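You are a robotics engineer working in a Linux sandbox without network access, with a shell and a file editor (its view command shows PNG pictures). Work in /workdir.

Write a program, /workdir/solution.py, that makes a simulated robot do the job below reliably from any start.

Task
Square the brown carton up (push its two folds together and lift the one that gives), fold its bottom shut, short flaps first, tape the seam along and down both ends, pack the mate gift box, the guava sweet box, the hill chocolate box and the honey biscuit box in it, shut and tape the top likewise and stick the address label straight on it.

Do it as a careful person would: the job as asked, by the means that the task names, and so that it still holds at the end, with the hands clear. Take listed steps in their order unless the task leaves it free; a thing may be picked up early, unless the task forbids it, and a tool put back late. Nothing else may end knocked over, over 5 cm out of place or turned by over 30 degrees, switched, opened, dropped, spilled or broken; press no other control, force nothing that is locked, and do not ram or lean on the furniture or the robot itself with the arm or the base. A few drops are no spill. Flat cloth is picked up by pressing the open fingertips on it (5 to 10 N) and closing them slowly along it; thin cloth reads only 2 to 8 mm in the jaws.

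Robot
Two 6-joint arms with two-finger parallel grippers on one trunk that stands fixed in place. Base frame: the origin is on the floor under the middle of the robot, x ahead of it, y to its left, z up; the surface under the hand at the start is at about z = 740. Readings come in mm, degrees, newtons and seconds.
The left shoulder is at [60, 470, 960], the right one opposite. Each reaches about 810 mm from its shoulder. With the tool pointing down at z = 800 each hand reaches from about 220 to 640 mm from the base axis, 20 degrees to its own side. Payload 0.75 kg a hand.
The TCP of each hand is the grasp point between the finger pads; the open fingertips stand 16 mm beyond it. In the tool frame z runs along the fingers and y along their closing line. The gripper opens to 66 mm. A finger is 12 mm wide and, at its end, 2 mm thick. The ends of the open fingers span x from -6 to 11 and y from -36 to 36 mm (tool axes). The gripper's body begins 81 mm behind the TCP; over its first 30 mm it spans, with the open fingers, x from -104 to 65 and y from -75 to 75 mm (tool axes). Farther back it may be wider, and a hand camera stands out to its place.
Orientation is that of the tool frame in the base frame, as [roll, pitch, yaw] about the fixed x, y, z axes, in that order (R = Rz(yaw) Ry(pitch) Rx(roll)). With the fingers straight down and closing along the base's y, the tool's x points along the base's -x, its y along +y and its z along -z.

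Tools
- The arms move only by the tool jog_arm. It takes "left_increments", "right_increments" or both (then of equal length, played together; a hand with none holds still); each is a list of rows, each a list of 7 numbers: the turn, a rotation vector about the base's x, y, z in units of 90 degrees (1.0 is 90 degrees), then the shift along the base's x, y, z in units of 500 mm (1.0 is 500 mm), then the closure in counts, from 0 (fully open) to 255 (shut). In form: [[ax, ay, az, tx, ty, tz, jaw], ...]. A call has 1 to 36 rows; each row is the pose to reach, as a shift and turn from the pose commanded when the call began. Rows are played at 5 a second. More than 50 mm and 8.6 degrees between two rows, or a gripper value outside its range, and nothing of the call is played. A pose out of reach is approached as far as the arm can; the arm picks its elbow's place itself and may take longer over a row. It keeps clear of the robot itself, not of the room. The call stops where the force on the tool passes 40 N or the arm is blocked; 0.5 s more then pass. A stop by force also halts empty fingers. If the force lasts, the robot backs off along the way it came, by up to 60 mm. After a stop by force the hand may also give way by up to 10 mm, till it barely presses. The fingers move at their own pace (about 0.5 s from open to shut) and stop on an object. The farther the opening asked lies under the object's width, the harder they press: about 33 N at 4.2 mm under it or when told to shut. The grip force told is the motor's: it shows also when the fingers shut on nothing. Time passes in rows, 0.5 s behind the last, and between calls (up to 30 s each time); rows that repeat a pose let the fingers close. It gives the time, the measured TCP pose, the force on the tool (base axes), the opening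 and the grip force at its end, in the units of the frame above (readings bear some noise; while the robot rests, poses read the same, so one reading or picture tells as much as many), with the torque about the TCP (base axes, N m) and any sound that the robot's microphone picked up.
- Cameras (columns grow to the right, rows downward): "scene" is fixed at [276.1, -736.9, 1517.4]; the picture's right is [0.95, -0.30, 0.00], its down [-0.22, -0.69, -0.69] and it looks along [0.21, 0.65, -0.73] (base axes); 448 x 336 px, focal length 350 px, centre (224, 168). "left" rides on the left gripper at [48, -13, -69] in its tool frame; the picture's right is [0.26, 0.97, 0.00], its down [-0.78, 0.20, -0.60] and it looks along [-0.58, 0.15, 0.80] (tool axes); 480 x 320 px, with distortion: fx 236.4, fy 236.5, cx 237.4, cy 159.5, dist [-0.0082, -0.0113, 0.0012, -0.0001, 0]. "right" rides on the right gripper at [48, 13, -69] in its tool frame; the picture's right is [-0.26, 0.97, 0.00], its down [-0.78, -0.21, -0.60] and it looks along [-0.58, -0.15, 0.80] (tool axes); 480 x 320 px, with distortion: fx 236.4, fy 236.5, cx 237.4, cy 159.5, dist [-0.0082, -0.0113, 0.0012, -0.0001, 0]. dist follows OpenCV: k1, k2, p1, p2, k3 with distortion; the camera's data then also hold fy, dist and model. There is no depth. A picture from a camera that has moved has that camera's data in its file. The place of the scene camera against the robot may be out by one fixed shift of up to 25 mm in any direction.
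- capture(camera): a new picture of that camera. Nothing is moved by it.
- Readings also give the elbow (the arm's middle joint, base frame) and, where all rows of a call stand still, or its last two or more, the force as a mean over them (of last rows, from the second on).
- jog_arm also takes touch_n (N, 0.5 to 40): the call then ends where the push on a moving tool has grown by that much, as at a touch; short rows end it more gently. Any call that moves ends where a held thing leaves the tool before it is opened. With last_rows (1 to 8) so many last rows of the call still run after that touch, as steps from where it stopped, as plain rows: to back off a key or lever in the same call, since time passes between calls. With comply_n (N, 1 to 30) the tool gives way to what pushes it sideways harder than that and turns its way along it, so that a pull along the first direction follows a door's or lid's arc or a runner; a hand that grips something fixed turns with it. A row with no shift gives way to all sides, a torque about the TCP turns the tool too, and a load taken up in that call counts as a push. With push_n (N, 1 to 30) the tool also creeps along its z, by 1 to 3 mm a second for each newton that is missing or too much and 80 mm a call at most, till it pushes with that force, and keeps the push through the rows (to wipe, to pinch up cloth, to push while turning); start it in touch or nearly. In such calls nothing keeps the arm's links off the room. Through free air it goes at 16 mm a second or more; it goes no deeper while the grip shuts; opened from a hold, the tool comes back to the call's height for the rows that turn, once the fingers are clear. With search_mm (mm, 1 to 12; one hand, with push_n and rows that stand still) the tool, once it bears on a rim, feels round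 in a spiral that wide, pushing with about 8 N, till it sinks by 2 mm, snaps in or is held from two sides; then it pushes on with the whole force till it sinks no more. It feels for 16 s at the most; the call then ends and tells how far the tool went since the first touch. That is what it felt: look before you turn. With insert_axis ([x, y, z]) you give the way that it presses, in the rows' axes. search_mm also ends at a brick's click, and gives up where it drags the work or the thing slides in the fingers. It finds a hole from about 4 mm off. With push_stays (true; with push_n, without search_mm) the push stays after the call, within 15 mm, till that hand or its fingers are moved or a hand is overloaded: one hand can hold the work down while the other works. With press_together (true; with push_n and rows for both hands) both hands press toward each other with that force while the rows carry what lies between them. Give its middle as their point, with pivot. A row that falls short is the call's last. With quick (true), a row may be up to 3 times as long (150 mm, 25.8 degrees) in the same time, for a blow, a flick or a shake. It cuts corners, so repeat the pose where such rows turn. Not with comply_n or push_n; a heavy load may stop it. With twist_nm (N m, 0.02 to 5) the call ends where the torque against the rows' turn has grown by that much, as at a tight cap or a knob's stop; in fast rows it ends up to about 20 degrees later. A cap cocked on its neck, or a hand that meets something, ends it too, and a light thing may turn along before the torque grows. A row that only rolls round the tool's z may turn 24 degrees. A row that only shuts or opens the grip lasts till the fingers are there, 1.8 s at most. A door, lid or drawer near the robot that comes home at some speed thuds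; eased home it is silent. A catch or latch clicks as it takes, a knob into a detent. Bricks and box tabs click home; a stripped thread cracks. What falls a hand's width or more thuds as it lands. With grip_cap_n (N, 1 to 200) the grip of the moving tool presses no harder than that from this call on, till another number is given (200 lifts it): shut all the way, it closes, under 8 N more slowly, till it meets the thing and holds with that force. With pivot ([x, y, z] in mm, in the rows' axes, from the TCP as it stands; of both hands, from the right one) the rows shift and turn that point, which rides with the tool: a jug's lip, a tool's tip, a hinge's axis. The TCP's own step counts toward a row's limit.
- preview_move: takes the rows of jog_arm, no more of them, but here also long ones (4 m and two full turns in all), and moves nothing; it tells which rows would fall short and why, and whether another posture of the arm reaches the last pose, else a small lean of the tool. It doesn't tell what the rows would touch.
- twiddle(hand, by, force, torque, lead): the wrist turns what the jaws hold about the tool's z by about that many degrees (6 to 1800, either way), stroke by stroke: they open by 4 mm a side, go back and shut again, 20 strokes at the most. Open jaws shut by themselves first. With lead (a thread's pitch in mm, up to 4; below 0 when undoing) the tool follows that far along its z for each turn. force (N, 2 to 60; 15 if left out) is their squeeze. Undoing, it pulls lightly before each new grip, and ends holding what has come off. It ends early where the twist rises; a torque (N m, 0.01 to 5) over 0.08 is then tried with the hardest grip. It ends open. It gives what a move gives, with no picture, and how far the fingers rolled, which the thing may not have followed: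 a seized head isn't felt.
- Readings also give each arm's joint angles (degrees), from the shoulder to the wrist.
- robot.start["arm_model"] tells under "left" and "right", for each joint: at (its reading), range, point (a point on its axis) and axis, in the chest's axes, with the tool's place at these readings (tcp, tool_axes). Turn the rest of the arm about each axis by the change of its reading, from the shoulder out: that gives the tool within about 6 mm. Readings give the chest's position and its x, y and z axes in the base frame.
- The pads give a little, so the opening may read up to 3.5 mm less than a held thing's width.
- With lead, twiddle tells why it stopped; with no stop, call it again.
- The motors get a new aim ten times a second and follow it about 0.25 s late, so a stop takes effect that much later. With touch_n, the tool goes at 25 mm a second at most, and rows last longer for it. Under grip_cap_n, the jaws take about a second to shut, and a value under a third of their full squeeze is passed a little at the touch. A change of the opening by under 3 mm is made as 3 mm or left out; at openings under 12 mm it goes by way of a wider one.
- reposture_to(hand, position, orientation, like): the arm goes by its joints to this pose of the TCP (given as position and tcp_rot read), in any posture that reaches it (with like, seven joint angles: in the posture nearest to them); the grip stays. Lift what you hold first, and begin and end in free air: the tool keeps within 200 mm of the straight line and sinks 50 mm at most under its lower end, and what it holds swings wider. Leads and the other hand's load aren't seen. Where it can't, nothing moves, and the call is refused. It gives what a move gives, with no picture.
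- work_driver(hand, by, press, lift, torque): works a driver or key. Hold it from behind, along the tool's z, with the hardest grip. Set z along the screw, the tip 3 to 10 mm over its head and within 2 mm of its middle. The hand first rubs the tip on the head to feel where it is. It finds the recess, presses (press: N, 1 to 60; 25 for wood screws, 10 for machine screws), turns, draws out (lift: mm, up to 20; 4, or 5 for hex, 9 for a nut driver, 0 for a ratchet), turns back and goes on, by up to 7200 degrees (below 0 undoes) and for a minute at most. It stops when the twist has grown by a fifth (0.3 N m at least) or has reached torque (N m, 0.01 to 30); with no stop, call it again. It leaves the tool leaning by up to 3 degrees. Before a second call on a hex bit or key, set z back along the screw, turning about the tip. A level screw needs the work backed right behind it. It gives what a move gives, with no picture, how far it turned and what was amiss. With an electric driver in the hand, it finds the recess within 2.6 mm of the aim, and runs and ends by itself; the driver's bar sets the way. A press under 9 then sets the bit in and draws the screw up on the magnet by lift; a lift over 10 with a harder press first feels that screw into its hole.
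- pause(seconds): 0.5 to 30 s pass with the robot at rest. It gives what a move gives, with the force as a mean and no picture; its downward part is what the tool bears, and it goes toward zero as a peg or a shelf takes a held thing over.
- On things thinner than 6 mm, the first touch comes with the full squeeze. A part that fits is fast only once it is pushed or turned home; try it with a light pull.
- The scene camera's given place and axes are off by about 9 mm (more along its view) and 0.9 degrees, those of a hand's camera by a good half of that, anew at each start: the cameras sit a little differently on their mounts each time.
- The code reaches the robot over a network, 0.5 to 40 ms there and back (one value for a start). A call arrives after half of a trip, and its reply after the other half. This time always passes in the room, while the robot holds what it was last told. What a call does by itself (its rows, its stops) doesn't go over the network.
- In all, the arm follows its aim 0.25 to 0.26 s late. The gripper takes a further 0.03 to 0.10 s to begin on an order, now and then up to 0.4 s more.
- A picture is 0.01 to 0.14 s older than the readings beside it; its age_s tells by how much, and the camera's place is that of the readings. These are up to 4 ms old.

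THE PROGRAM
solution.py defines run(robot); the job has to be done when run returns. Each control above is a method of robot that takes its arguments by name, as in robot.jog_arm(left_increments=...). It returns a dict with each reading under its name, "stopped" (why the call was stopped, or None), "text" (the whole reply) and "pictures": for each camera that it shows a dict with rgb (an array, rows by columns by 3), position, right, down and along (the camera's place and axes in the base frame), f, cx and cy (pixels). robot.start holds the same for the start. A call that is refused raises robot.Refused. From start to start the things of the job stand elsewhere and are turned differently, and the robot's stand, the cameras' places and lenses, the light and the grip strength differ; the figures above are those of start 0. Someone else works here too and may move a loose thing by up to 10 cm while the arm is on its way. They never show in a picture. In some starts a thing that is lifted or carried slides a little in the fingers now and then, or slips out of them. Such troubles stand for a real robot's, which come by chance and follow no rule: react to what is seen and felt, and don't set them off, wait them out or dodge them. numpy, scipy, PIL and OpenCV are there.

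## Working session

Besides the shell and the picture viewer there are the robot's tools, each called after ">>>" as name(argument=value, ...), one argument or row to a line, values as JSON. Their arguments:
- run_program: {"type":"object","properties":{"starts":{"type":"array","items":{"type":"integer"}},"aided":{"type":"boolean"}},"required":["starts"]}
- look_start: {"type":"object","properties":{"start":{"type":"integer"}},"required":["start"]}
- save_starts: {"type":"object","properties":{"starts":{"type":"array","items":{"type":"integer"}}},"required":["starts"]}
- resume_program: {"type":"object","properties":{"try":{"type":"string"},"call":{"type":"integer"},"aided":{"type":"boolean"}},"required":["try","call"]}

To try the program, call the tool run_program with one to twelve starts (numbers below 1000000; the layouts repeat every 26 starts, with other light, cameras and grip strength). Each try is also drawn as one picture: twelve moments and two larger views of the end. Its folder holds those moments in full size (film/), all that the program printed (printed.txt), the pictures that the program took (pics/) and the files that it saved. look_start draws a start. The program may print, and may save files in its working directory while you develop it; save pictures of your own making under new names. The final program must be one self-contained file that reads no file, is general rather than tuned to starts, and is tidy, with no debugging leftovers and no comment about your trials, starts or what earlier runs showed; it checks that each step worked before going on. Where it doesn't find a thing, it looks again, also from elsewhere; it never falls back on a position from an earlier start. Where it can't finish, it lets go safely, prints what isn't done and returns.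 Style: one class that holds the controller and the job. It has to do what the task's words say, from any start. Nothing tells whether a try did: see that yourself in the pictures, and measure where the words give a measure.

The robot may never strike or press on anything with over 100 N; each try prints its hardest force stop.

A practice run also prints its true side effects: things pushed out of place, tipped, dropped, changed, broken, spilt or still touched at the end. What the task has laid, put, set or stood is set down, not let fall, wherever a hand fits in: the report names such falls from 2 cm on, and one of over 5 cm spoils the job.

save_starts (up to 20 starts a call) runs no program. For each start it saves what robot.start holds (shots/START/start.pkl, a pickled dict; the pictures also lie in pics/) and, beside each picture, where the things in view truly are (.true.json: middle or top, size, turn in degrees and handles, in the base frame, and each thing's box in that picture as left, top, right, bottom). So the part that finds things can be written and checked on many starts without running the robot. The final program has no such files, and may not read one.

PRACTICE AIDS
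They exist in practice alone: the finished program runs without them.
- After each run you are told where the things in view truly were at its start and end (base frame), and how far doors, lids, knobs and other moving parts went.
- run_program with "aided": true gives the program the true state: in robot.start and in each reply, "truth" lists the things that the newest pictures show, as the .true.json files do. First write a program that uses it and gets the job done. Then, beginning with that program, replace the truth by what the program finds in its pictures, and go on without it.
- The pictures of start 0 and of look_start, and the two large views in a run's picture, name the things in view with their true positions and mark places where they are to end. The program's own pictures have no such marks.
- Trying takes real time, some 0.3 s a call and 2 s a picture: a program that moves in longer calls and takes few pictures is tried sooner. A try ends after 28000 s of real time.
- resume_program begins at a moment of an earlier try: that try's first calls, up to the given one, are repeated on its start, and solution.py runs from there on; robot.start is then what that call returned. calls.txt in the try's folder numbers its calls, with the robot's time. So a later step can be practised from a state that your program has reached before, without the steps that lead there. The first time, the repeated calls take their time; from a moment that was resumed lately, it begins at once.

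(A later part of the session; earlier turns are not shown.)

```bash
cd /workdir; cat src/c_see.py src/d_start.py
```

```text
    # Seeing

    def look(self, hand):
        """A picture from a hand's camera, with a mask for each colour."""
        reply = self.robot.capture(camera=hand)
        return self.view_of(hand, reply['pictures'][hand], self.joints(hand), self.read(hand))

    def view_of(self, hand, shot, joints, pose):
        lens = np.array([[shot['f'], 0, shot['cx']], [0, shot.get('fy', shot['f']), shot['cy']], [0, 0, 1]])
        rgb = cv2.undistort(shot['rgb'], lens, vec(*shot.get('dist', [0] * 5))).astype(np.float32)
        view = SimpleNamespace(hand=hand, lens=lens, rgb=rgb, joints=joints, eye=vec(*shot['position']),
                               axes=np.column_stack([shot['right'], shot['down'], shot['along']]))
        fingers = np.zeros(rgb.shape[:2], np.uint8)
        for side in (-1, 1):
            corners = [vec(x * (8 + .325 * d), side * (pose[2] / 2 - 2 + y * (6 + .46 * d)), FINGERTIP + 2 - d)
                       for d in (0, 72) for x in (-1, 1) for y in (0, 1)]
            pixels = self.project(view, corners @ pose[1].T + pose[0], np.zeros(15))
            cv2.fillConvexPoly(fingers, cv2.convexHull(pixels.astype(np.int32)), 1)
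        scene = rgb[..., 1][(fingers == 0) & (rgb.min(2) < 190)]
        smooth = cv2.GaussianBlur(rgb, (0, 0), .7) * np.float32(np.clip(105 / np.median(scene), 1, 2.5))
        light = np.log(smooth + 8)
        tint = light[..., ::2] - light[..., 1:2]
        table = (np.abs(tint - self.table_tint[hand]).max(2) < .13) & (tint.max(2) < -.06) & (smooth[..., 1] > 50)
        if table.mean() > .05:
            self.table_tint[hand] = np.median(tint[table], 0)
        tint = tint - self.table_tint[hand].astype(np.float32)
        nearest = np.argmin([(tint[..., 0] - r) ** 2 + (tint[..., 1] - b) ** 2 for _, r, b in TINTS], 0)
        names = [name for name, _, _ in TINTS]
        nearest[(smooth.max(2) < 13) | (fingers > 0) & (smooth.max(2) < 90)] = names.index('grey')
        masks = {name: (np.array(names) == name)[nearest].astype(np.float32) for name in set(names)}
        masks['white'] = masks['grey'] * (smooth.min(2) > 150)
        masks['hidden'] = cv2.morphologyEx(masks['grey'] - masks['white'], cv2.MORPH_OPEN, np.ones((4, 4)))
        for name, size in ('card', 5), ('white', 7), ('red', 7), ('purple', 7), ('yellow', 7), ('green', 11):
            solid = cv2.medianBlur(masks[name], 3)
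            masks[name] = cv2.morphologyEx(solid, cv2.MORPH_CLOSE, cv2.getStructuringElement(cv2.MORPH_ELLIPSE, (size, size)))
        view.masks = masks
        return view

    def camera(self, view, fault=None):
        """The true place and axes of the camera that took a view."""
        fault = self.fault[view.hand] if fault is None else fault
        read, tool, _ = forward(view.hand, view.joints)
        true, true_tool, _ = forward(view.hand, view.joints + fault[:6])
        eye = true + fault[6:9] + true_tool @ ((view.eye - read) @ tool + fault[9:12])
        return eye, true_tool @ tool.T @ view.axes @ turn(fault[12:])

    def project(self, view, points, fault=None):
        eye, frame = self.camera(view, fault)
        rays = (points - eye) @ frame @ view.lens.T
        return rays[..., :2] / np.maximum(rays[..., 2:], 1)

    def floor_map(self, views, colour, height):
        """Per cell of the table: 1 where the views show the colour at that height, -1 where another, 0 if hidden."""
        votes, weights = 0, 1e-3
        for view in views:
            pixels = self.project(view, self.cells + Z * height)
            rays = self.cells + Z * height - view.eye
            seen = sample(1 - view.masks['hidden'] * (.7 if colour == 'white' else 1), pixels)
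            seen = seen * (rays[..., 2] ** 2 / (rays ** 2).sum(2)) ** 2
            votes, weights = votes + seen * (2 * sample(view.masks[colour], pixels) - 1), weights + seen
        return (votes / (weights + .05)).astype(np.float32)

    def scan(self, views, colour, height, size, yaws, allowed=True):
        """Where a level rectangle of a colour fits best, as (x, y, yaw) and a score up to 1."""
        chart, best = self.floor_map(views, colour, height), (None, -1)
        half = int(np.hypot(*size) / 2 / CELL) + 6
        grid = np.stack(np.mgrid[-half:half + 1, -half:half + 1], -1) * CELL
        for yaw in yaws:
            out = (np.abs(grid @ turn(Z * yaw)[:2, :2]) - vec(*size) / 2).max(2)
            inner, rim = out < 0, (out > 3) & (out < 22)
            score = cv2.filter2D(chart, -1, (.6 * inner / inner.sum() - .4 * rim / rim.sum()).astype(np.float32),
                                 borderType=cv2.BORDER_CONSTANT) * allowed
            if score.max() > best[1]:
                best = vec(*self.cells[np.unravel_index(score.argmax(), score.shape)][:2], yaw), score.max()
        return best

    def cover(self, views, shape, guess, strides):
        """Shifts a model of card until its silhouettes cover the card in the views."""
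        charts = [cv2.resize(2 * v.masks['card'] - 1 + v.masks['hidden'], None, fx=.25, fy=.25, interpolation=cv2.INTER_AREA)
                  for v in views]

        def score(values):
            total = 0
            for view, chart in zip(views, charts):
                silhouette = np.zeros(chart.shape, np.uint8)
                for corners in np.clip(self.project(view, shape(values)) * 2, -8000, 8000).astype(np.int32):
                    cv2.fillConvexPoly(silhouette, corners, 1, shift=3)
                total += (chart * silhouette).sum()
            return total

        best = vec(*guess)
        for scale, stride in itertools.product((4, 4, 4, 2, 2, 1, 1), np.diag(strides)[np.nonzero(strides)]):
            best = max((best, best + stride * scale, best - stride * scale), key=score)
        return best

    def edges(self, view, colour, quads, reach):
        """Seeks the colour's edge across the model's outline: which points, their normals and where it was found."""
        face, edge, share, normal = outline(self.project(view, quads), view.rgb.shape)
        if not len(face):
            return None
        start = self.project(view, quads[face, edge] * (1 - share[:, None]) + quads[face, (edge + 1) % 4] * share[:, None])
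        steps = np.arange(-reach - 4, reach + 4.1, .5)
        lines = start[:, None] + steps[:, None] * normal[:, None]
        total = np.cumsum(sample(view.masks[colour], lines), 1)
        fall, where = (2 * total[:, 8:-8] - total[:, :-16] - total[:, 16:]) / 8, steps[8:-8] + .25
        best = np.argmax(fall - .25 * np.abs(where) / reach, 1)
        shades = sample(view.rgb, lines)
        slope = np.linalg.norm(shades[:, 2:] - shades[:, :-2], axis=2) ** 3 * (np.abs(steps[1:-1] - where[best, None]) < 1.8)
        found = start + normal * (slope @ steps[1:-1] / (slope.sum(1) + 1e-9))[:, None]
        shown = 1 - view.masks['hidden'] * (colour != 'white')
        good = (fall.max(1) > .55) & (sample(shown, (found + 4 * normal)[None])[0] > .5)
        open_view = sample(shown, (start + 4 * normal)[None])[0] > .5
        return SimpleNamespace(view=view, face=face[good], edge=edge[good], share=share[good, None],
                               normal=normal[good], found=found[good], expected=(open_view | good).sum())

    def fit(self, views, model, guess, spread, reaches=(14, 8, 4, 3), calibrate=False):
        """Fits a model, which gives (colour, quads) pairs, to the outlines in the views.

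        With `calibrate` the arms' faults are fitted along with it. Returns the values, their
        uncertainty, and the share of the outline in view that agrees."""
        n = len(guess)
        prior, spread = vec(*guess), vec(*spread)
        values = prior.copy()
        if calibrate:
            prior, spread = np.r_[prior, np.zeros(30)], np.r_[spread, FAULT_SPREAD, FAULT_SPREAD]
            values = np.r_[values, self.fault[LEFT], self.fault[RIGHT]]

        def faults(v):
            return dict(zip(HANDS, v[n:].reshape(2, -1))) if calibrate else self.fault

        def misses(v):
            parts, fault, out = model(v[:n]), faults(v), []
            for k, m in marks:
                quads = parts[k][1]
                points = quads[m.face, m.edge] * (1 - m.share) + quads[m.face, (m.edge + 1) % 4] * m.share
                out.append(((self.project(m.view, points, fault[m.view.hand]) - m.found) * m.normal).sum(1))
            return np.concatenate(out)

        for reach in reaches:
            marks = [(k, self.edges(view, colour, quads, reach))
                     for view in views for k, (colour, quads) in enumerate(model(values[:n]))]
            marks = [(k, m) for k, m in marks if m]
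            if sum(len(m.face) for _, m in marks) < 8:
                return values[:n], spread[:n], 0
            miss = left = misses(values)
            slope = np.array([misses(values + step) - miss for step in np.eye(len(values)) * .02]).T / .02
            for scale in (reach, reach / 2, reach / 4, reach / 4):
                weighted = slope.T / (1 + (left / scale) ** 2) / EDGE_NOISE ** 2
                information = weighted @ slope + np.diag(spread ** -2.0)
                step = -np.linalg.solve(information, weighted @ miss + (values - prior) / spread ** 2)
                left = miss + slope @ step
            values = values + step
            self.fault = faults(values)
        agree = (np.abs(left) < 2).sum() / sum(m.expected for _, m in marks)
        return values[:n], np.sqrt(np.diag(np.linalg.inv(information)))[:n], agree

    # Finding the things

    def survey(self):
        """Finds everything on the table, and learns from these pictures how the arms' readings err."""
        stations = {LEFT: [((290, 260, 1200), (430, 130), 0), ((300, 90, 1120), (400, -110), 60),
                           ((440, 200, 1110), (430, -20), -55), ((330, 330, 1130), (430, 260), -20)],
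                    RIGHT: [((290, -340, 1220), (430, -270), 0), ((400, -480, 1130), (410, -300), 55),
                            ((330, -190, 1130), (410, -230), -60), ((370, -540, 1130), (460, -520), 10)]}
        views = []
        for station in zip(*stations.values()):
            self.travel({h: [watching(h, vec(*eye), vec(*target, TABLE), roll)]
                         for h, (eye, target, roll) in zip(HANDS, station)})
            views += [self.look(h) for h in HANDS]
        self.study(views)

    def study(self, views):
        x, y = self.cells[..., 0], self.cells[..., 1]
        place, score = self.scan(views[1::2], 'card', 10, (410, 270), range(-135, -44, 5), x > 220)
        if score < .3:
            raise RuntimeError('the flat carton is not to be seen')
        guess = place - 205 * heading(place[2])
        self.flat, _, agree = self.fit(views, lambda v: [('card', flat_shape(*v))], guess, (50, 50, 10),
                                       (32, 20, 12, 6, 4), calibrate=True)
        if agree < .5:
            raise RuntimeError('the flat carton does not look as it should')
        table = cv2.morphologyEx((self.floor_map(views, 'table', 0) > .3).astype(np.uint8), cv2.MORPH_OPEN, np.ones((7, 7)))
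        self.tabletop = cv2.fillConvexPoly(np.zeros_like(table), cv2.convexHull(cv2.findNonZero(table)), 1) > 0
        found = {name: self.seek_box(name, views, y > place[1]) for name in BOXES}
        found = {name: box for name, box in found.items() if box is not None}

        def model(v):
            return [('card', flat_shape(*v[:3]))] + [(BOXES[name][0], faces(*block((*w[:2], TABLE), w[2], BOXES[name][1])))
                                                     for name, w in zip(found, v[3:].reshape(-1, 3))]

        guess = np.r_[self.flat, np.ravel([(*box.foot[:2], box.yaw) for box in found.values()])]
        values = self.fit(views, model, guess, (50, 50, 10) * (len(found) + 1), (6, 4, 3), calibrate=True)[0]
        self.flat = values[:3]
        for name, w in zip(found, values[3:].reshape(-1, 3)):
            self.note_box(name, SimpleNamespace(foot=vec(*w[:2], TABLE), yaw=w[2], size=BOXES[name][1]))
        self.seek_label(views)
        self.seek_gun(views, y < place[1])
        self.floor = self.floor_map(views, 'table', 0) > 0
        for box in found.values():
            self.floor |= np.hypot(x - box.foot[0], y - box.foot[1]) < 75
        self.floor &= self.tabletop
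        self.keep_free = self.body(LEFT, self.at_folds(*self.flat_spot(-90))[LEFT])
        self.goal = {h: self.corrected(h, self.aim[h], 1) for h in HANDS}

    def seek_box(self, name, views, region=True, expected=None):
        """Looks for a box on the table: where it is expected, else anywhere, lying flat or on its side."""
        colour, (length, width, height) = BOXES[name]
        best = None, .62
        tries = [(expected.size, 0, (*expected.foot[:2], expected.yaw))] if expected else []
        for size, handicap, place in tries + [((length, width, height), 0, None), ((length, height, width), .12, None)]:
            if place is None:
                place, score = self.scan(views, colour, size[2], size[:2], range(0, 180, 10), self.tabletop & region)
                if score < .4:
                    continue
            values, doubt, agree = self.fit(views, lambda v: [(colour, faces(*block(v[:3], v[3], size)))],
                                            (*place[:2], TABLE, place[2]), (20, 20, 1.5, 10))
            if agree - handicap > best[1] and doubt[:2].max() < 6:
                best = SimpleNamespace(foot=vec(*values[:2], TABLE), yaw=values[3], size=size), agree - handicap
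            if best[1] > .8:
                break
        return best[0]

    def note_box(self, name, box):
        self.boxes[name], self.obstacles[name] = box, block(box.foot, box.yaw, box.size)

    def see_boxes(self, views):
        """Notes the boxes that have been moved since they were last seen."""
        for name in set(self.boxes) - set(self.packed):
            box = self.seek_box(name, views, self.cells[..., 1] > -200, self.boxes[name])
            if box and norm(box.foot - self.boxes[name].foot) > 12:
                self.note_box(name, box)

    def seek_label(self, views):
        """Looks for the label on its feeder; its yaw points from its free end into the feeder."""
        place, score = self.scan(views, 'white', LABEL_HEIGHT, LABEL, range(-60, 61, 6),
                                 self.tabletop & (self.cells[..., 1] > self.flat[1] - 60))
        if score < .4:
            return False
        self.label = self.fit(views, lambda v: [('white', faces(*block((*v[:2], TABLE), v[2], (*LABEL, LABEL_HEIGHT)))[:1])],
                              place, (20, 20, 10), (8, 4, 3))[0]
        self.note_label()
        return True

    def note_label(self):
        foot, yaw = vec(*self.label[:2], TABLE), self.label[2]
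        self.obstacles['feeder'] = block(foot + 26 * heading(yaw), yaw, (122, 120, LABEL_HEIGHT + 1))
        self.obstacles['label'] = block(foot + (LABEL_HEIGHT - 4) * Z, yaw, (*LABEL, 8))

    def seek_gun(self, views, region=True):
        """Looks for the tape gun on the table, by the red of its handle and hub."""
        handle, score = self.scan(views, 'red', 42, (116, 24), range(-90, 90, 6), self.tabletop & region)
        if score < .35:
            return False
        chart = self.floor_map(views, 'red', 56) * self.tabletop

        def hub_seen(place):
            hub = place + turn(Z * place[2]) @ HUB
            return chart[np.linalg.norm(self.cells[..., :2] - hub[:2], axis=2) < 34].sum()

        guess = max((vec(*handle[:2], yaw) + turn(Z * yaw) @ vec(93, 17, 0) for yaw in (handle[2], handle[2] + 180)), key=hub_seen)
        values, _, agree = self.fit(views, lambda v: [('red', gun_shape(vec(*v[:2], TABLE + 29), turn(Z * v[2])))],
                                    guess, (25, 25, 10), (16, 8, 4, 3))
        if agree < .55:
            return False
        self.gun = values
        self.obstacles['gun'] = block((*values[:2], TABLE), values[2], (307, 125, 58))
        return True

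    def search(self, hand, what, seek, near):
        """Looks from further and further places round `near` until seek(views) succeeds."""
        views = []
        for offset in (0, 0), (0, 160), (0, -160), (130, 0), (-110, 0):
            target = vec(*(near[:2] + offset), TABLE)
            toward = unit((SHOULDER[hand] - target) * (1, 1, 0))
            poses = [watching(hand, target + toward * back + Z * 400, target) for back in range(40, 400, 40)]
            poses = [p for p in poses if leeway(hand, p) > 5]
            if poses:
                self.repose(hand, poses[0], False)
                views.append(self.look(hand))
                if seek(views):
                    return
        raise RuntimeError(f'the {what} is not to be seen')

    # The boxes

    def box_grip(self, box, end, lean, offset=0, tilt=0):
        """The open jaws astride a box, with the camera toward one of its ends."""
        way = heading(box.yaw) * end
        height = max(box.size[2] - 18, 6 + OPEN / 2 * sin(abs(tilt)))
        return tips_at(box.foot + way * offset + Z * height, turn(way * tilt) @ leaning(way, (way, lean)), OPEN)

    def free_grip(self, hand, blocks, *grip, tilts=(0, 9, -9, 17, -17)):
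        """Such a grip that the hand can reach, tilted sideways as little as it must be; else None."""
        for tilt in tilts:
            pose = self.box_grip(*grip, tilt)
            if (all(leeway(hand, p) > 3 for p in (pose, backed(pose, 50), raised(pose)))
                    and all(clearance(self.body(hand, p), blocks) > 4 for p in (pose, backed(pose, 50)))):
                return pose
        return None

    def packing_ends(self, name, box):
        """The ends of a box with which the left hand can take it as it must for packing."""
        blocks = self.blocks(name, 'table', 'carton') + [block((*PACK_SPOT[:2], TABLE), PACK_SPOT[2], (200, 265, 195))]
        return [end for end in (1, -1) if self.free_grip(LEFT, blocks, box, end, *STACKS[name][1:])]

    def well_placed(self, name, box):
        shape = block(box.foot, box.yaw, box.size)
        return (faces(*shape)[..., 1].min() > max(105, self.flat[1] + 60) and clearance(self.keep_free, [shape]) > 14
                and bool(self.packing_ends(name, box)))

    def parking_plan(self, name, hand, suits, span):
        """A grip on a box, a free spot in a span of y that suits it, and the pose there."""
        box, blocks = self.boxes[name], self.blocks(name, 'table')
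        grips = [(end, lean) for lean in (0, 15, -15, 28, -25, 38) for end in (1, -1)
                 if self.free_grip(hand, blocks, box, end, lean, 0)][:3]
        rim = np.array([(a, b, 0) for a in np.linspace(-.5, .5, 5) for b in (-.5, 0, .5)]) * box.size
        floor = cv2.erode(self.floor.astype(np.uint8), np.ones((7, 7)))
        spots = sorted(itertools.product(range(240, 640, 15), range(*span, 15), range(0, 180, 15)),
                       key=lambda s: s[1] + .5 * abs(s[0] - 340) + .4 * abs(s[2] - 90))
        for gap, (x, y, yaw) in itertools.product((34, 24), spots if grips else ()):
            points = rim @ turn(Z * yaw).T + (x, y, TABLE + 10)
            cells = np.round((points - self.cells[0, 0])[:, :2] / CELL).astype(int)
            if (norm(vec(x, y, 0) - SHOULDER[hand] * (1, 1, 0)) > 720 or clearance(points, blocks) < gap
                    or not floor[tuple(np.minimum(cells, np.array(floor.shape) - 1).T)].all()):
                continue
            spot = SimpleNamespace(foot=vec(x, y, TABLE), yaw=yaw, size=box.size)
            for (end, lean), way in itertools.product(grips, (1, -1)) if suits(spot) else ():
                if place := self.free_grip(hand, blocks, spot, way, lean, 0, tilts=[0] if hand == LEFT else (0, 12, -12)):
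                    return end, lean, spot, shifted(place, 0, 0)
        return None

    def find_box(self, name, hand=LEFT):
        def seek(views):
            box = self.seek_box(name, views, self.cells[..., 1] > -330)
            if box:
                self.note_box(name, box)
            return box

        self.search(hand, name, seek, self.boxes[name].foot if name in self.boxes else vec(400, 150, TABLE))

    def take_box(self, hand, name, end, lean, offset=0):
        """Looks closely at a box and grips it. Returns False if it has to be planned anew."""
        box, blocks = self.boxes[name], self.blocks(name, 'table')
        grip = self.free_grip(hand, blocks, box, end, lean, offset) or self.box_grip(box, end, lean, offset)
        stations = [shifted(backed(grip, back), grip[1][:, 0] * aside + up * Z) for back, aside, up in ((105, 22, 0), (75, 0, 0), (40, 0, 45))]
        self.travel({hand: [max(stations, key=lambda p: min(leeway(hand, p), clearance(self.body(hand, p), blocks) - 5, 3))]})
        seen = self.seek_box(name, [self.look(hand)], np.linalg.norm(self.cells - box.foot, axis=2) < 150, box)
        if not seen:
            self.find_box(name, hand)
            return False
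        seen.yaw = box.yaw + wrap(seen.yaw - box.yaw, 180)
        self.note_box(name, seen)
        if norm(seen.foot - box.foot) > 14 or abs(seen.yaw - box.yaw) > 10 or seen.size != box.size:
            return False
        twist = turn(Z * (seen.yaw - box.yaw))
        grip = seen.foot + twist @ (grip[0] - box.foot), twist @ grip[1], OPEN
        self.go(hand, backed(grip, 36))
        self.settle([hand])
        self.go(hand, grip, step=15)
        if self.lag(hand) @ grip[1][:, 2] < 9:
            self.grip([hand], 0, grip_cap_n=14)
            if self.holds(hand, box.size[1]):
                upright = self.box_grip(seen, end, lean, offset)
                corners = faces(*self.obstacles.pop(name)).reshape(-1, 3)
                self.load[hand] = (corners - upright[0]) @ upright[1]
                return True
        self.go(hand, grip, backed(grip, 70), step=20, grip_cap_n=200)
        return False

    def carried(self, hand, name, stop):
        """Whether the box is still in the hand; if not, it is looked for where it fell."""
        if not stop and self.holds(hand, self.boxes[name].size[1]):
            return True
        self.load[hand] = np.zeros((0, 3))
        self.boxes[name].foot = vec(*self.tips(hand)[:2], TABLE)
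        self.go(hand, backed(self.goal[hand], 40, OPEN), grip_cap_n=200)
        self.find_box(name, hand)
        return False

    def put_box(self, hand):
        self.grip([hand], OPEN, grip_cap_n=200)
        self.load[hand] = np.zeros((0, 3))

    def park(self, name, relay):
        """Tries to move a box out of the carton's way or, as a relay, to where the left hand reaches it well.

        Returns False if there is no way to."""
        def handy(spot):
            return any(self.free_grip(LEFT, self.blocks(name, 'table'), spot, end, 0, 0) for end in (1, -1))

        hand = RIGHT if relay else LEFT
        plan = (self.parking_plan(name, hand, handy, (-90, 200)) if relay else
                self.parking_plan(name, hand, lambda spot: self.well_placed(name, spot), (150, 460)))
        if not plan:
            return False
        end, lean, spot, place = plan
        other = LEFT if relay else RIGHT
        if relay or self.goal[RIGHT][0][1] > -250:
            self.travel({other: [shifted(self.resting(other), -SIDE[other] * 120 * Y)]})
        if self.take_box(hand, name, end, lean):
            stop = self.travel({hand: [raised(self.goal[hand]), raised(place)]}, step=55, swing=14, hold=0)
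            if self.carried(hand, name, stop) and self.carried(hand, name, self.go(hand, shifted(place, -2 * Z), step=20)):
                self.put_box(hand)
                self.go(hand, backed(place, 60, OPEN))
                self.note_box(name, spot)
        return True

    def make_room(self):
        """Moves the boxes that lie where the carton will be worked on; returns whether there were any to move."""
        for name in BOXES:
            if name not in self.boxes:
                self.find_box(name)
        for moves in range(14):
            astray = sorted((n for n in BOXES if not self.well_placed(n, self.boxes[n])), key=lambda n: -self.boxes[n].foot[1])
            if not any(self.park(name, relay) for relay in (False, True) for name in astray):
                break
        if min(box.foot[1] for box in self.boxes.values()) < 120:
            raise RuntimeError('a box is in the way and cannot be moved')
        return moves > 0
```

```bash
cd /workdir; cat src/e_open.py src/f_flaps.py
```

```text
    # Opening the carton

    def overview(self):
        self.travel({h: [self.resting(h)] for h in HANDS})
        views = [self.look(h) for h in HANDS]
        self.see_boxes(views[:1])
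        return views

    def find_card(self, views, shape, guesses, strides, spread):
        """Fits a model of the carton; looks again from higher up if the views do not bear it out."""
        for rise in (0, 50, 95):
            if rise:
                self.travel({h: [shifted(self.resting(h), vec(-.3, -SIDE[h] * .5, 1) * rise)] for h in HANDS})
                views = [self.look(h) for h in HANDS]
            best = None, .5
            for guess, share in itertools.product(guesses, (1, 0)):
                start = self.cover(views, lambda v: shape(*v), guess, np.multiply(strides, share))
                values, _, agree = self.fit(views, lambda v: [('card', shape(*v))], start, spread, (10, 6, 4) if share else (24, 14, 8, 4))
                best = max(best, (values, agree), key=lambda fit: fit[1])
                if agree > .7:
                    break
            if best[0] is not None:
                return best[0]
        raise RuntimeError('the carton is not to be seen as it should be')

    def see_flat(self, views):
        self.flat = self.find_card(views, flat_shape, [self.flat], (8, 8, 2), (30, 30, 10))

    def see_tube(self, views, guesses):
        self.tube = self.find_card(views, tube_shape, guesses, (8, 8, 2, 4), (30, 30, 10, 20))
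        corners = tube_shape(*self.tube).reshape(-1, 3)
        self.obstacles['carton'] = block((*corners.mean(0)[:2], TABLE), self.tube[2],
                                         (np.ptp(corners @ heading(self.tube[2])), 275, np.ptp(corners[:, 2])))

    def at_fold(self, hand, point, yaw, opening=OPEN, lean=15):
        """A hand that leans away from the flat carton, with its lower fingertip at a point."""
        out = heading(yaw) * SIDE[hand]
        return tips_at(point, leaning(-heading(yaw + 90), (out, lean)), opening, -SIDE[hand])

    def at_folds(self, x, y, yaw, heights=(TABLE, TABLE)):
        """Both hands with a fingertip just outside a fold."""
        return {LEFT: self.at_fold(LEFT, vec(x, y, heights[0]) - 16 * heading(yaw), yaw, 0, 38),
                RIGHT: self.at_fold(RIGHT, vec(x, y, heights[1]) + 424 * heading(yaw), yaw)}

    def flat_cost(self, x, y, yaw):
        """How ill a place of the flat carton suits the work on it."""
        fold, u, w = vec(x, y, TABLE + 5), heading(yaw), heading(yaw + 90)
        rim = np.array([fold + u * a + w * b + Z * max(z, -a) for a in range(-75, 421, 25) for b in range(-138, 139, 46) for z in (0, 70)])
        blocks = self.blocks('table', 'carton', *BOXES)
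        gaps = [clearance(rim, blocks) - 14] + [clearance(self.body(*hand), blocks) - 8 for hand in self.at_folds(x, y, yaw).items()]
        gaps += [x - 355, 435 - x, y + 112, 3 * (8 - abs(yaw + 90))]
        return (abs(x - 395) + abs(y + 10) + abs(yaw + 90)) / 10 - 4 * sum(min(0, gap) for gap in gaps)

    def flat_spot(self, yaw):
        return vec(*min(itertools.product(range(360, 500, 7), range(-105, 56, 10), [yaw]), key=lambda s: self.flat_cost(*s)))

    def on_flat(self, hand, place, distance, lean):
        """Shut fingers on the flat carton, at a distance from its left fold, leaning toward their shoulder."""
        point = vec(*place[:2], TABLE + 12) + heading(place[2]) * distance
        return tips_at(point, leaning(-X, (unit((SHOULDER[hand] - point) * (1, 1, 0)), lean)), 0)

    def drag_flat(self, holds, spot):
        self.travel({LEFT: [self.resting(LEFT)]} | {h: [shifted(self.on_flat(h, self.flat, *holds[h]), 70 * Z)] for h in holds})
        before = self.flat
        self.see_flat([self.look(h) for h in HANDS])
        if norm(self.flat - before) < 25:
            self.move({h: [shifted(self.on_flat(h, self.flat, *holds[h]), -8 * Z)] for h in holds}, step=20, hold=1)
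            press = {h: (self.tips(h)[2] - TABLE - 12 - 7) * Z for h in holds}
            self.move({h: [shifted(self.on_flat(h, self.flat + (spot - self.flat) * k, *holds[h]), press[h]) for k in (0, .35, .7, 1.06)]
                       for h in holds}, step=18, swing=4, hold=1)
            self.move({h: [shifted(self.pose(h), 50 * Z, 0)] for h in holds})
            self.flat = spot

    def place_flat(self):
        """Brings the flat carton to where both hands reach its folds freely; only two hands can turn it."""
        for attempt in range(8):
            self.see_flat(self.overview())
            spot = self.flat_spot(-90)
            lean = next((a for a in range(10, 45, 3) if all(leeway(LEFT, shifted(self.on_flat(LEFT, place, 45, a), up * Z)) > 3
                                                            for place in (self.flat, spot) for up in (0, 70))), None)
            spot = spot if lean else self.flat_spot(self.flat[2])
            in_place = self.flat_cost(*self.flat) < self.flat_cost(*spot) + 12 + 6 * attempt
            self.keep_free = self.body(LEFT, self.at_folds(*(self.flat if in_place else spot))[LEFT])
            if self.make_room():
                continue
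            if in_place:
                return
            self.drag_flat({LEFT: (45, lean), RIGHT: (320, 10)} if lean else {RIGHT: (205, 0)}, spot)

    def pinch_folds(self):
        """Sets a fingertip of each hand against a fold. Returns the right one's place, or None if that fails."""
        def poses(*heights):
            return {h: [self.at_folds(*self.flat, z)[h] for z in heights] for h in HANDS}

        self.travel(poses((TABLE + 75,) * 2))
        before = self.flat
        self.see_flat([self.look(h) for h in HANDS])
        if norm(self.flat - before) > 9:
            return None
        self.move(poses((TABLE + 22,) * 2, (TABLE - 4,) * 2), step=20, hold=1)
        heights = [self.tips(hand, -SIDE[hand])[2] + lift for hand, lift in ((LEFT, -4), (RIGHT, 6))]
        if max(heights) < TABLE + 20:
            self.move(poses(heights))
            self.settle([RIGHT], 1.5, 3)
            for push in (44, 10, 8, 8):
                self.go(RIGHT, shifted(self.goal[RIGHT], -push * heading(self.flat[2])), step=10)
                if self.lag(RIGHT) @ -heading(self.flat[2]) > 15:
                    return self.tips(RIGHT, -1)
        self.move({h: [shifted(self.pose(h), 70 * Z)] for h in HANDS})
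        return None

    def swing_wall(self, foot, *arc, **options):
        """Leads the right fingertip round the carton's right foot, through (angle, radius, push, press, lean)."""
        u = heading(self.flat[2])
        return self.go(RIGHT, *(self.at_fold(RIGHT, foot + radius * (u * cos(angle) + Z * sin(angle)) - push * u - press * Z,
                                             self.flat[2], OPEN, lean) for angle, radius, push, press, lean in arc), **options)

    def raise_fold(self, fold):
        """Lifts the right fold, pushes till it gives and takes the walls upright. Returns the right foot, or None."""
        u, stop = heading(self.flat[2]), self.tips(LEFT)
        foot = fold - 170 * u - 2 * Z
        self.swing_wall(foot, (1, 170, 20, 0, 15), (14, 170, 22, 0, 15), (28, 170, 16, 0, 15), step=10)
        for push in (30, 42, 54, 64):
            if self.swing_wall(foot, (28, 170, push, 0, 15), step=6, hold=1):
                break
            if norm(self.tips(RIGHT, -1) - self.tips(LEFT)) < norm(fold - stop) - 7:
                self.swing_wall(foot, *((a, 166, 10, 0, 15) for a in (34, 44, 55, 66, 76)), step=14)
                foot = foot + ((self.tips(LEFT) - stop) @ u) * u
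                if norm(self.lag(RIGHT)) < 30 and not self.swing_wall(foot, (84, 159, 8, 0, 17), (92, 150, 10, 2, 18), step=10):
                    return foot
                break
        self.swing_wall(foot, (28, 185, 0, 0, 15), (2, 200, 0, 0, 15), (2, 215, 0, -80, 15), step=20)
        self.go(LEFT, shifted(self.goal[LEFT], 70 * Z - 30 * u))
        return None

    def square_up(self):
        """Pushes the two folds together, lifts the right one, and takes the walls well past upright, as they spring back."""
        for _ in range(6):
            self.place_flat()
            fold = self.pinch_folds()
            foot = None if fold is None else self.raise_fold(fold)
            if foot is None:
                continue
            yaw = self.flat[2]
            u = heading(yaw)
            press = np.clip(13 + self.lag(RIGHT)[2], -6, 8)
            self.go(RIGHT, shifted(self.goal[RIGHT], -press * Z))
            self.go(LEFT, shifted(self.goal[LEFT], 60 * Z - 45 * u), shifted(self.goal[LEFT], 190 * Z - 150 * u), step=40)
            self.swing_wall(foot, *((a, 174 - 20 / sin(a), (150 - a) / 6, press + (140 - a) / 9, 18) for a in (100, 110, 119, 127, 135, 135)), step=15)
            self.obstacles['carton'] = block((*(foot - 90 * u)[:2], TABLE), yaw, (320, 275, 172))
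            self.swing_wall(foot, *((a, 174 - 20 / sin(a), -4, press, 18) for a in (122, 108, 94, 82)), (68, 180, 0, 0, 18), (65, 260, 0, 0, 20), step=20)
            self.see_tube(self.overview(), [(*(foot - 2 * HALF_LENGTH * u)[:2], yaw, angle) for angle in (70, 35, 3)])
            if self.tube[3] > 55:
                return
            del self.obstacles['carton']
            if self.tube[3] > 12:
                break
            self.flat = self.tube[:3]
        raise RuntimeError('the carton does not open')

    def hanging(self, hinge, yaw, tip, opening=0):
        """The right hand on the long flap by which the opened carton is tipped upright."""
        axis, side, out = (turn(Z * yaw) @ turn(Y * tip)).T
        way = axis * cos(20) + side * sin(20)
        return hinge - 64 * axis - 10 * side, axes(way, np.cross(way, out)), opening

    def stand_up(self):
        """Takes the opened carton by its upper bottom flap and stands it bottom up."""
        for _ in range(3):
            x, y, yaw, angle = self.tube
            u, yaw = heading(yaw), yaw + 90
            wall = 2 * HALF_WIDTH * (u * cos(angle) + Z * sin(angle))
            hinge = vec(x, y, TABLE + 3) + HALF_LENGTH * u + wall - WALL / 2 * heading(yaw)
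            self.travel({RIGHT: [backed(self.hanging(hinge + up * Z, yaw, 12, OPEN), 52) for up in (110, -12)]}, step=60)
            self.go(RIGHT, self.hanging(hinge - 6 * Z, yaw, 7, OPEN), step=20)
            self.go(RIGHT, self.hanging(hinge - 2 * Z, yaw, 4), hold=4)
            if self.holds(RIGHT, 4, 2.2):
                break
            self.go(RIGHT, *(backed(self.hanging(hinge + up * Z, yaw, 12, OPEN), 52) for up in (-12, 110)))
            self.see_tube(self.overview(), [self.tube])
        else:
            raise RuntimeError('the flap is not to be gripped')
        to_middle = HALF_WIDTH * vec(-sin(angle), cos(angle), 0)
        start, end = vec(440, -135, 990) + to_middle, vec(*BOTTOM_SPOT[:2], 975)
        way = [self.hanging(vec(x, hinge[1] + (-135 - hinge[1]) * tip / 90, z), yaw * (1 - tip / 90), tip)
               for x, z, tip in ((hinge[0] - 5, 960, 10), (365, 1000, 35), (400, 1000, 65), (440, 990, 90))]
        for share in np.linspace(.125, 1, 8):
            yaw = (BOTTOM_SPOT[2] - 180) * share
            way.append(self.hanging(start + (end - start) * share - turn(Z * yaw) @ to_middle, yaw, 90))
        self.go(RIGHT, *way, shifted(way[-1], -30 * Z), step=24, swing=7.5, hold=3)
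        self.settle([RIGHT], tries=1)
        self.go(RIGHT, shifted(way[-1], -51 * Z), step=8, hold=1)
        self.grip([RIGHT], 40)
        self.go(RIGHT, backed(self.goal[RIGHT], 70))
        self.note_carton(TABLE + 2 * FLAP + WALL - 86, (*BOTTOM_SPOT, angle - 90, 0, 0, 0, 0))
        self.see_carton(self.overview())

    # The flaps

    def note_carton(self, rim, values):
        """`values` are those of carton_shape: place, shear and the flaps' angles."""
        self.carton = SimpleNamespace(rim=rim, place=vec(*values[:3]), shear=values[3], flaps=vec(*values[4:]))
        size = 2 * HALF_WIDTH + 6, 2 * HALF_LENGTH + 6 + 2 * HALF_WIDTH * abs(sin(values[3])), rim - TABLE + FLAP * cos(min(values[4:]))
        self.obstacles['carton'] = block((*values[:2], TABLE), values[2], size)

    def see_carton(self, views, play=8):
        c = self.carton
        self.note_carton(c.rim, self.find_card(views, lambda *v: carton_shape(c.rim, *v), [(*c.place, c.shear, *c.flaps)],
                                               (8, 8, 2, 0, 0, 0, 0, 0), (30, 30, 10, 8) + (play,) * 4))

    def frame(self, place=None):
        """The middle of the carton's rim, and its axes along and across."""
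        x, y, yaw = self.carton.place if place is None else place
        return vec(x, y, self.carton.rim), heading(yaw + 90), heading(yaw)

    def on_flap(self, hinge, out, angle, radius, tool, opening):
        """The outer fingertip on a flap that is folded in by an angle."""
        point = hinge + radius * (Z * cos(angle) - out * sin(angle)) + 2 * (out * cos(angle) + Z * sin(angle))
        return tips_at(point, tool, opening, np.sign(tool[:, 1] @ out))

    def on_short_flap(self, hand, angle, opening, place=None, shear=0, lean=17, radius=None):
        """The left hand works the near short flap and the right hand the far one."""
        middle, along, across = self.frame(place)
        end, across = -SIDE[hand], turn(Z * shear) @ across
        out = end * np.cross(Z, across)
        tool = leaning(end * across, (end * across, lean - min(angle, 84) / 12), (out, min(angle / 2, 45)))
        hinge = middle + end * HALF_LENGTH * along - 4 * Z - 12 * across
        return self.on_flap(hinge, out, angle, radius or 66 - min(angle, 100) / 10, tool, opening)

    def fold_short_flaps(self, spot):
        """Squares the carton by its short flaps and folds them in; the hands stay on them."""
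        for _ in range(3):
            c = self.carton
            pinch = {h: next(p for p in (self.on_short_flap(h, 0, 4, None, c.shear, lean) for lean in range(17, 42, 3))
                             if leeway(h, backed(p, 45)) > 3) for h in HANDS}
            self.travel({h: [backed(pinch[h], 48, OPEN)] for h in HANDS})
            self.move({h: [shifted(pinch[h], 0, OPEN)] for h in HANDS}, step=20)
            self.grip(HANDS, 0)
            if all(self.holds(h, 4, 2.2) for h in HANDS):
                break
            self.move({h: [shifted(pinch[h], 0, OPEN), backed(pinch[h], 48, OPEN)] for h in HANDS})
            self.see_carton(self.overview())
        else:
            raise RuntimeError('the short flaps are not to be gripped')
        self.move({h: [shifted(self.on_short_flap(h, 0, 4, c.place + (spot - c.place) * k, c.shear + (2 - c.shear) * k), 0, 0)
                       for k in (.25, .5, .75, 1)] for h in HANDS}, step=15, swing=4, hold=1)
        self.note_carton(c.rim, (*spot, 0, 0, 0, 0, 0))
        wipe = (8, 12), (16, 18), (24, 24), (34, 30), (46, 36), (60, 40), (75, 36), (90, 28), (100, 20)
        if not self.follow({h: [self.on_short_flap(h, *w) for w in wipe] for h in HANDS}):
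            raise RuntimeError('the short flaps do not fold')

    def wedged(self, distance, up, lean, opening):
        """The right hand over the seam, by its far fingertip."""
        middle, along, across = self.frame()
        tool = leaning(-across, (-across, 13), (-along, lean))
        return tips_at(middle + distance * along + up * Z, tool, opening, np.sign(tool[:, 1] @ -along))

    def on_long_flap(self, hand, *way):
        """The side of the shut fingers on a long flap's edge, through (angle, press).

        A push on the flap's face would slide the carton. The left hand works the back flap."""
        middle, along, across = self.frame()
        out, (distance, slant), poses = -SIDE[hand] * across, {LEFT: (95, 27), RIGHT: (-10, 0)}[hand], []
        for angle, press in way:
            tool = leaning(out, (out, np.interp(angle, (20, 90), (83, 55))), (along, slant))
            edge = middle + distance * along + (HALF_WIDTH + 1 - FLAP * sin(angle)) * out + FLAP * cos(angle) * Z
            poses.append((edge - press * Z - tool @ vec(12, 0, 1), tool, 0))
        return poses

    def trap_short_flaps(self):
        """Holds both short flaps down with the outsides of the right fingers until the back flap lies over them."""
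        self.drop_lead(*HANDS)
        wedge = (-62, -14, 38, 20), (-48, -16, 26, 24), (-34, -21, 16, 40), (-28, -27, 7, OPEN)
        self.move({LEFT: [self.on_short_flap(LEFT, 104, 0, radius=r) for r in (50, 46, 46, 46)],
                   RIGHT: [self.wedged(*a) for a in wedge]}, step=12)
        self.settle([RIGHT], tries=1)
        self.go(LEFT, shifted(self.on_short_flap(LEFT, 80, 0, radius=46), 40 * Z + 25 * self.frame()[1]),
                *self.on_long_flap(LEFT, (50, -75), (0, -22)), swing=8)
        self.go(LEFT, *self.on_long_flap(LEFT, (0, 22), (15, 22), (30, 20), (45, 17), (57, 15)), step=10)
        self.go(RIGHT, self.wedged(-20, -27, 3, 40), self.wedged(-10, 70, 0, 20), *self.on_long_flap(RIGHT, (45, -70), (0, -22)), swing=8)

    def fold_long_flaps(self):
        down, up = ((70, 14), (82, 14), (92, 18), (92, 18)), ((72, 0), (52, -8), (45, -45))
        self.move({LEFT: self.on_long_flap(LEFT, *down, *up),
                   RIGHT: self.on_long_flap(RIGHT, (0, -10), (0, 5), (0, 22), (10, 22), (20, 22), (30, 20), (45, 17))}, step=12)
        self.go(RIGHT, *self.on_long_flap(RIGHT, (57, 15), *down, *up), step=12)
        self.note_carton(self.carton.rim, (*self.carton.place, 0, 88, 88, 50, 50))
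        self.see_carton(self.overview())
```

```bash
cd /workdir; cat src/h_pack.py src/i_label.py; ls runs/087_start0; cat crop.py lg.py
```

```text
    # Turning the carton over and packing it

    def at_walls(self, *way, gap=0, squeeze=0):
        """Both hands' fingertips at the long walls, through (place, height, roll, lean)."""
        ways = {h: [] for h in HANDS}
        for hand, ((x, y, yaw), z, roll, lean) in itertools.product(HANDS, way):
            out, up = -SIDE[hand] * heading(yaw), turn(heading(yaw) * roll) @ Z
            point = vec(x, y, z) + (HALF_WIDTH + 3 + 6 * abs(sin(lean)) + gap) * out
            ways[hand].append(pressing(hand, tips_at(point, axes(-out * cos(lean) - up * sin(lean), up), OPEN), -squeeze * out))
        return ways

    def carry(self, *way):
        """Squeezes the carton between both hands, takes it along a way and lets go.

        The fingertips only hold while they stand square to the walls."""
        self.move(self.at_walls(way[0], gap=16), step=25)
        self.move(self.at_walls(way[0], squeeze=3), step=12)
        for stage in way:
            stop = self.move(self.at_walls(stage, squeeze=17), step=15, swing=7)
            if stop or norm(self.tips(LEFT) - self.tips(RIGHT)) < 2 * HALF_WIDTH - 15:
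                raise RuntimeError('the carton has slipped')
        self.move(self.at_walls(way[-1], gap=16), step=12)

    def turn_over(self):
        """Rolls the carton onto its end and on onto its taped bottom."""
        if self.make_room():
            self.see_carton(self.overview())

        def spot(place, ahead):
            return place + vec(*heading(place[2] - 90)[:2], 0) * ahead

        start, end = spot(self.carton.place, 20), vec(*TURN_SPOT)
        self.travel(self.at_walls((start, 935, 0, 10), gap=55))
        self.carry((start, 905, 0, 4), (start, 935, 0, 2), (spot(end, 45), 972, -30, 0), (spot(end, 15), 968, -60, 0),
                   (end, 930, -90, 0), (end, 882, -90, 0))
        start, end = spot(end, 61), spot(vec(*PACK_SPOT), -20)
        self.carry((start, 884, -90, 0), (start, 915, -100, 0), (start, 925, -135, 0), (end, 890, -180, -4),
                   (end, 846, -180, -8), (end, 826, -180, -20))
        self.move(self.at_walls((end, 900, -180, -30), gap=70))
        self.note_carton(TABLE + WALL + 3, (*PACK_SPOT, 0, 0, 0, 0, 0))
        self.see_carton(self.overview())

    def in_carton(self, name, end, height, tilt=0):
        """The left hand with a box whose underside is at a height over its stack's place."""
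        middle, along, _ = self.frame()
        distance, lean, offset = STACKS[name]
        box = SimpleNamespace(foot=vec(*(middle + distance * along)[:2], height), yaw=yaw_of(along), size=self.boxes[name].size)
        position, tool, _ = self.box_grip(box, 1, lean, offset)
        return position, turn(along * tilt) @ tool, 0

    def pack_box(self, name):
        """Tries to set a box on its stack in the carton; returns whether it lies there."""
        ends = self.packing_ends(name, self.boxes[name])
        if not ends:
            if not self.park(name, False):
                raise RuntimeError(f'the {name} is out of reach')
            return False
        end = min(ends, key=lambda e: abs(wrap(yaw_of(heading(self.boxes[name].yaw) * e) - 175)))
        if not self.take_box(LEFT, name, end, *STACKS[name][1:]):
            return False
        height = TABLE + 7 + sum(self.boxes[n].size[2] for n in self.packed if STACKS[n] == STACKS[name])
        over = self.carton.rim + FLAP + 20
        tilt = next((a for a in (0, 6, 12) if leeway(LEFT, self.in_carton(name, 1, over, a)) > 4), 18)
        if not self.carried(LEFT, name, self.travel({LEFT: [raised(self.goal[LEFT]), self.in_carton(name, 1, over, tilt)]}, step=55, swing=14)):
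            return False
        self.go(LEFT, self.in_carton(name, 1, over - 70, tilt / 2), self.in_carton(name, 1, over - 110), step=22)
        self.settle([LEFT])
        self.go(LEFT, self.in_carton(name, 1, height - 3), step=14, hold=1)
        self.put_box(LEFT)
        self.go(LEFT, *(shifted(self.in_carton(name, 1, z, a), 0, OPEN) for z, a in ((over - 110, 0), (over - 70, tilt / 2), (over, tilt))))
        return True

    def pack(self):
        for name in BOXES:
            if not any(self.pack_box(name) for _ in range(6)):
                raise RuntimeError(f'the {name} is not to be packed')
            self.packed.append(name)
        self.see_carton(self.overview())

    # The label

    def at_label(self, middle, yaw, slant, opening, back=0):
        """The left jaws on the free end of a level label, which they come at from the side by `slant`."""
        way = heading(yaw - slant)
        point = middle - 45 * heading(yaw) + 18 * heading(yaw + 90) - back * way
        return tips_at(point, axes(way * cos(20) - Z * sin(20), np.cross(way, Z)), opening)

    def on_top(self, distance, up, opening):
        """The right fingertips on the label."""
        middle, along, across = self.frame()
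        return tips_at(middle + distance * along + 38 * across + (up + 2) * Z, leaning(-Z, (-across, 29)), opening)

    def take_label(self):
        """Peels the label off its feeder; returns the slant at which it is held."""
        near = vec(600, 100, TABLE) if self.label is None else vec(*self.label[:2], TABLE)
        self.search(LEFT, 'label', self.seek_label, near)
        middle, yaw = vec(*self.label[:2], TABLE + LABEL_HEIGHT), self.label[2]
        slant = next((a for a in (55, 62, 70, 78) if leeway(LEFT, self.at_label(middle, yaw, a, 0), True) > 6), 55)
        self.repose(LEFT, self.at_label(middle + 60 * Z, yaw, slant, 32, 70), True)
        self.go(LEFT, self.at_label(middle, yaw, slant, 32, 45))
        self.settle([LEFT], 1.5)
        self.go(LEFT, self.at_label(middle, yaw, slant, 32), step=12)
        self.settle([LEFT], 1.5, 1)
        self.grip([LEFT], 0)
        self.go(LEFT, *(self.at_label(middle - back * heading(yaw) + up * Z, yaw, slant, 0)
                        for back, up in ((10, 20), (20, 50), (40, 90), (80, 160))), step=10)
        return slant

    def stick_label(self):
        slant = self.take_label()
        middle, along, across = self.frame()

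        def over(distance, up, opening=0, back=0):
            return self.at_label(middle + distance * along + 40 * across + (up + 2) * Z, yaw_of(-along), slant, opening, back)

        self.go(LEFT, over(-12, 130), over(-12, 95))
        self.settle([LEFT], 1.5)
        self.look(RIGHT)
        self.go(LEFT, over(-10, 45), over(0, 12), step=8)
        self.travel({RIGHT: [self.on_top(-24, 90, 4)]})
        self.go(RIGHT, self.on_top(-24, 20, 4), self.on_top(-24, -5, 4), step=12)
        self.go(RIGHT, self.on_top(-24, -5, 60), hold=2)
        self.go(LEFT, over(0, 12, 14), over(0, 12, 14, 40), step=7)
        self.go(LEFT, over(0, 70, 14, 110))
        self.go(RIGHT, self.on_top(-24, 15, 60), self.on_top(0, 15, 4), self.on_top(22, 15, 4), self.on_top(22, -5, 4), step=12, hold=1)
        self.go(RIGHT, self.on_top(22, -5, 60), hold=2)
        self.go(RIGHT, self.on_top(22, 80, 60))
        self.repose(LEFT, self.resting(LEFT), False)
        self.overview()
calls.txt
ck08.pkl
ck09.pkl
ck10.pkl
f125.png
f197.png
f198.png
f238.png
f239.png
film
film.png
log.txt
p135.png
p176.png
p201.png
p203.png
p205.png
p207.png
p209.png
p211.png
p213.png
p215.png
p217.png
p219.png
p221.png
p223.png
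p225.png
p227.png
p229.png
p231.png
p233.png
p235.png
pics
printed.txt
rec.pkl
solution.py
v125.pkl
v197.pkl
v198.pkl
v238.pkl
v239.pkl
import sys,cv2,numpy as np,glob
# crop.py RUN cols scale x0 y0 x1 y1 names..
run=sys.argv[1]; R=glob.glob('/workdir/runs/%03d_%s'%(int(run.split('_')[0]),'start'+run.split('_')[1] if '_' in run else '*'))[0]+'/'
cols=int(sys.argv[2]); sc=float(sys.argv[3]); x0,y0,x1,y1=map(int,sys.argv[4:8]); ims=[]
for n in sys.argv[8:]:
  for f in sorted(glob.glob(R+n+'.png')):
    i=cv2.resize(cv2.imread(f)[y0:y1,x0:x1],None,fx=sc,fy=sc,interpolation=cv2.INTER_CUBIC); cv2.putText(i,f.split('/')[-1][:-4],(3,14),cv2.FONT_HERSHEY_SIMPLEX,0.5,(0,255,255),1); ims.append(i)
while len(ims)%cols: ims.append(ims[0]*0)
cv2.imwrite('/workdir/view/a.png',np.vstack([np.hstack(ims[k:k+cols]) for k in range(0,len(ims),cols)]))
import sys,glob,re
# lg.py RUN[_START] [first call] [last call]
a=sys.argv[1].split('_'); f=glob.glob('/workdir/runs/%03d_start%s/log.txt'%(int(a[0]),a[1] if len(a)>1 else '*'))[0]
lo=int(sys.argv[2]) if len(sys.argv)>2 else 0; hi=int(sys.argv[3]) if len(sys.argv)>3 else 10**9; n=0
Q=len(sys.argv)>4
for l in open(f):
    m=re.match(r'#(\d+)',l)
    if m: n=int(m.group(1))
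    if not lo<=n<=hi: continue
    l=l.rstrip()
    if not Q: l=re.sub(r' q \[[^\]]*\]','',l)
    l=re.sub(r'(-?\d+)\.\d?(?=[ \],])',lambda m:str(round(float(m.group(0)))),l); l=re.sub(r' +',' ',l).replace('[ ','[').replace(' ]',']')
    l=re.sub(r'\S*>(\w+:\d+>\w+:\d+)',r'\1',l); l=re.sub(r'>(travel|look|follow|settle):\d+',r'>\1',l); l=re.sub(r' back wall \[[^\]]*\]','',l); l=l.replace('rows ','r').replace(' tips','').replace(',','')
    if len(sys.argv)<=4 or sys.argv[4]!='f': l=re.sub(r' ([bflr]tf (-?0|1|2)|[blr]w (88|92)|[lr]bf 90)\b','',l); l=re.sub(r'\w+:\d+><genexpr>:\d+>','',l)
    if ' look ' in l: l=l.split('>look')[0]
    print(l[:250])
```

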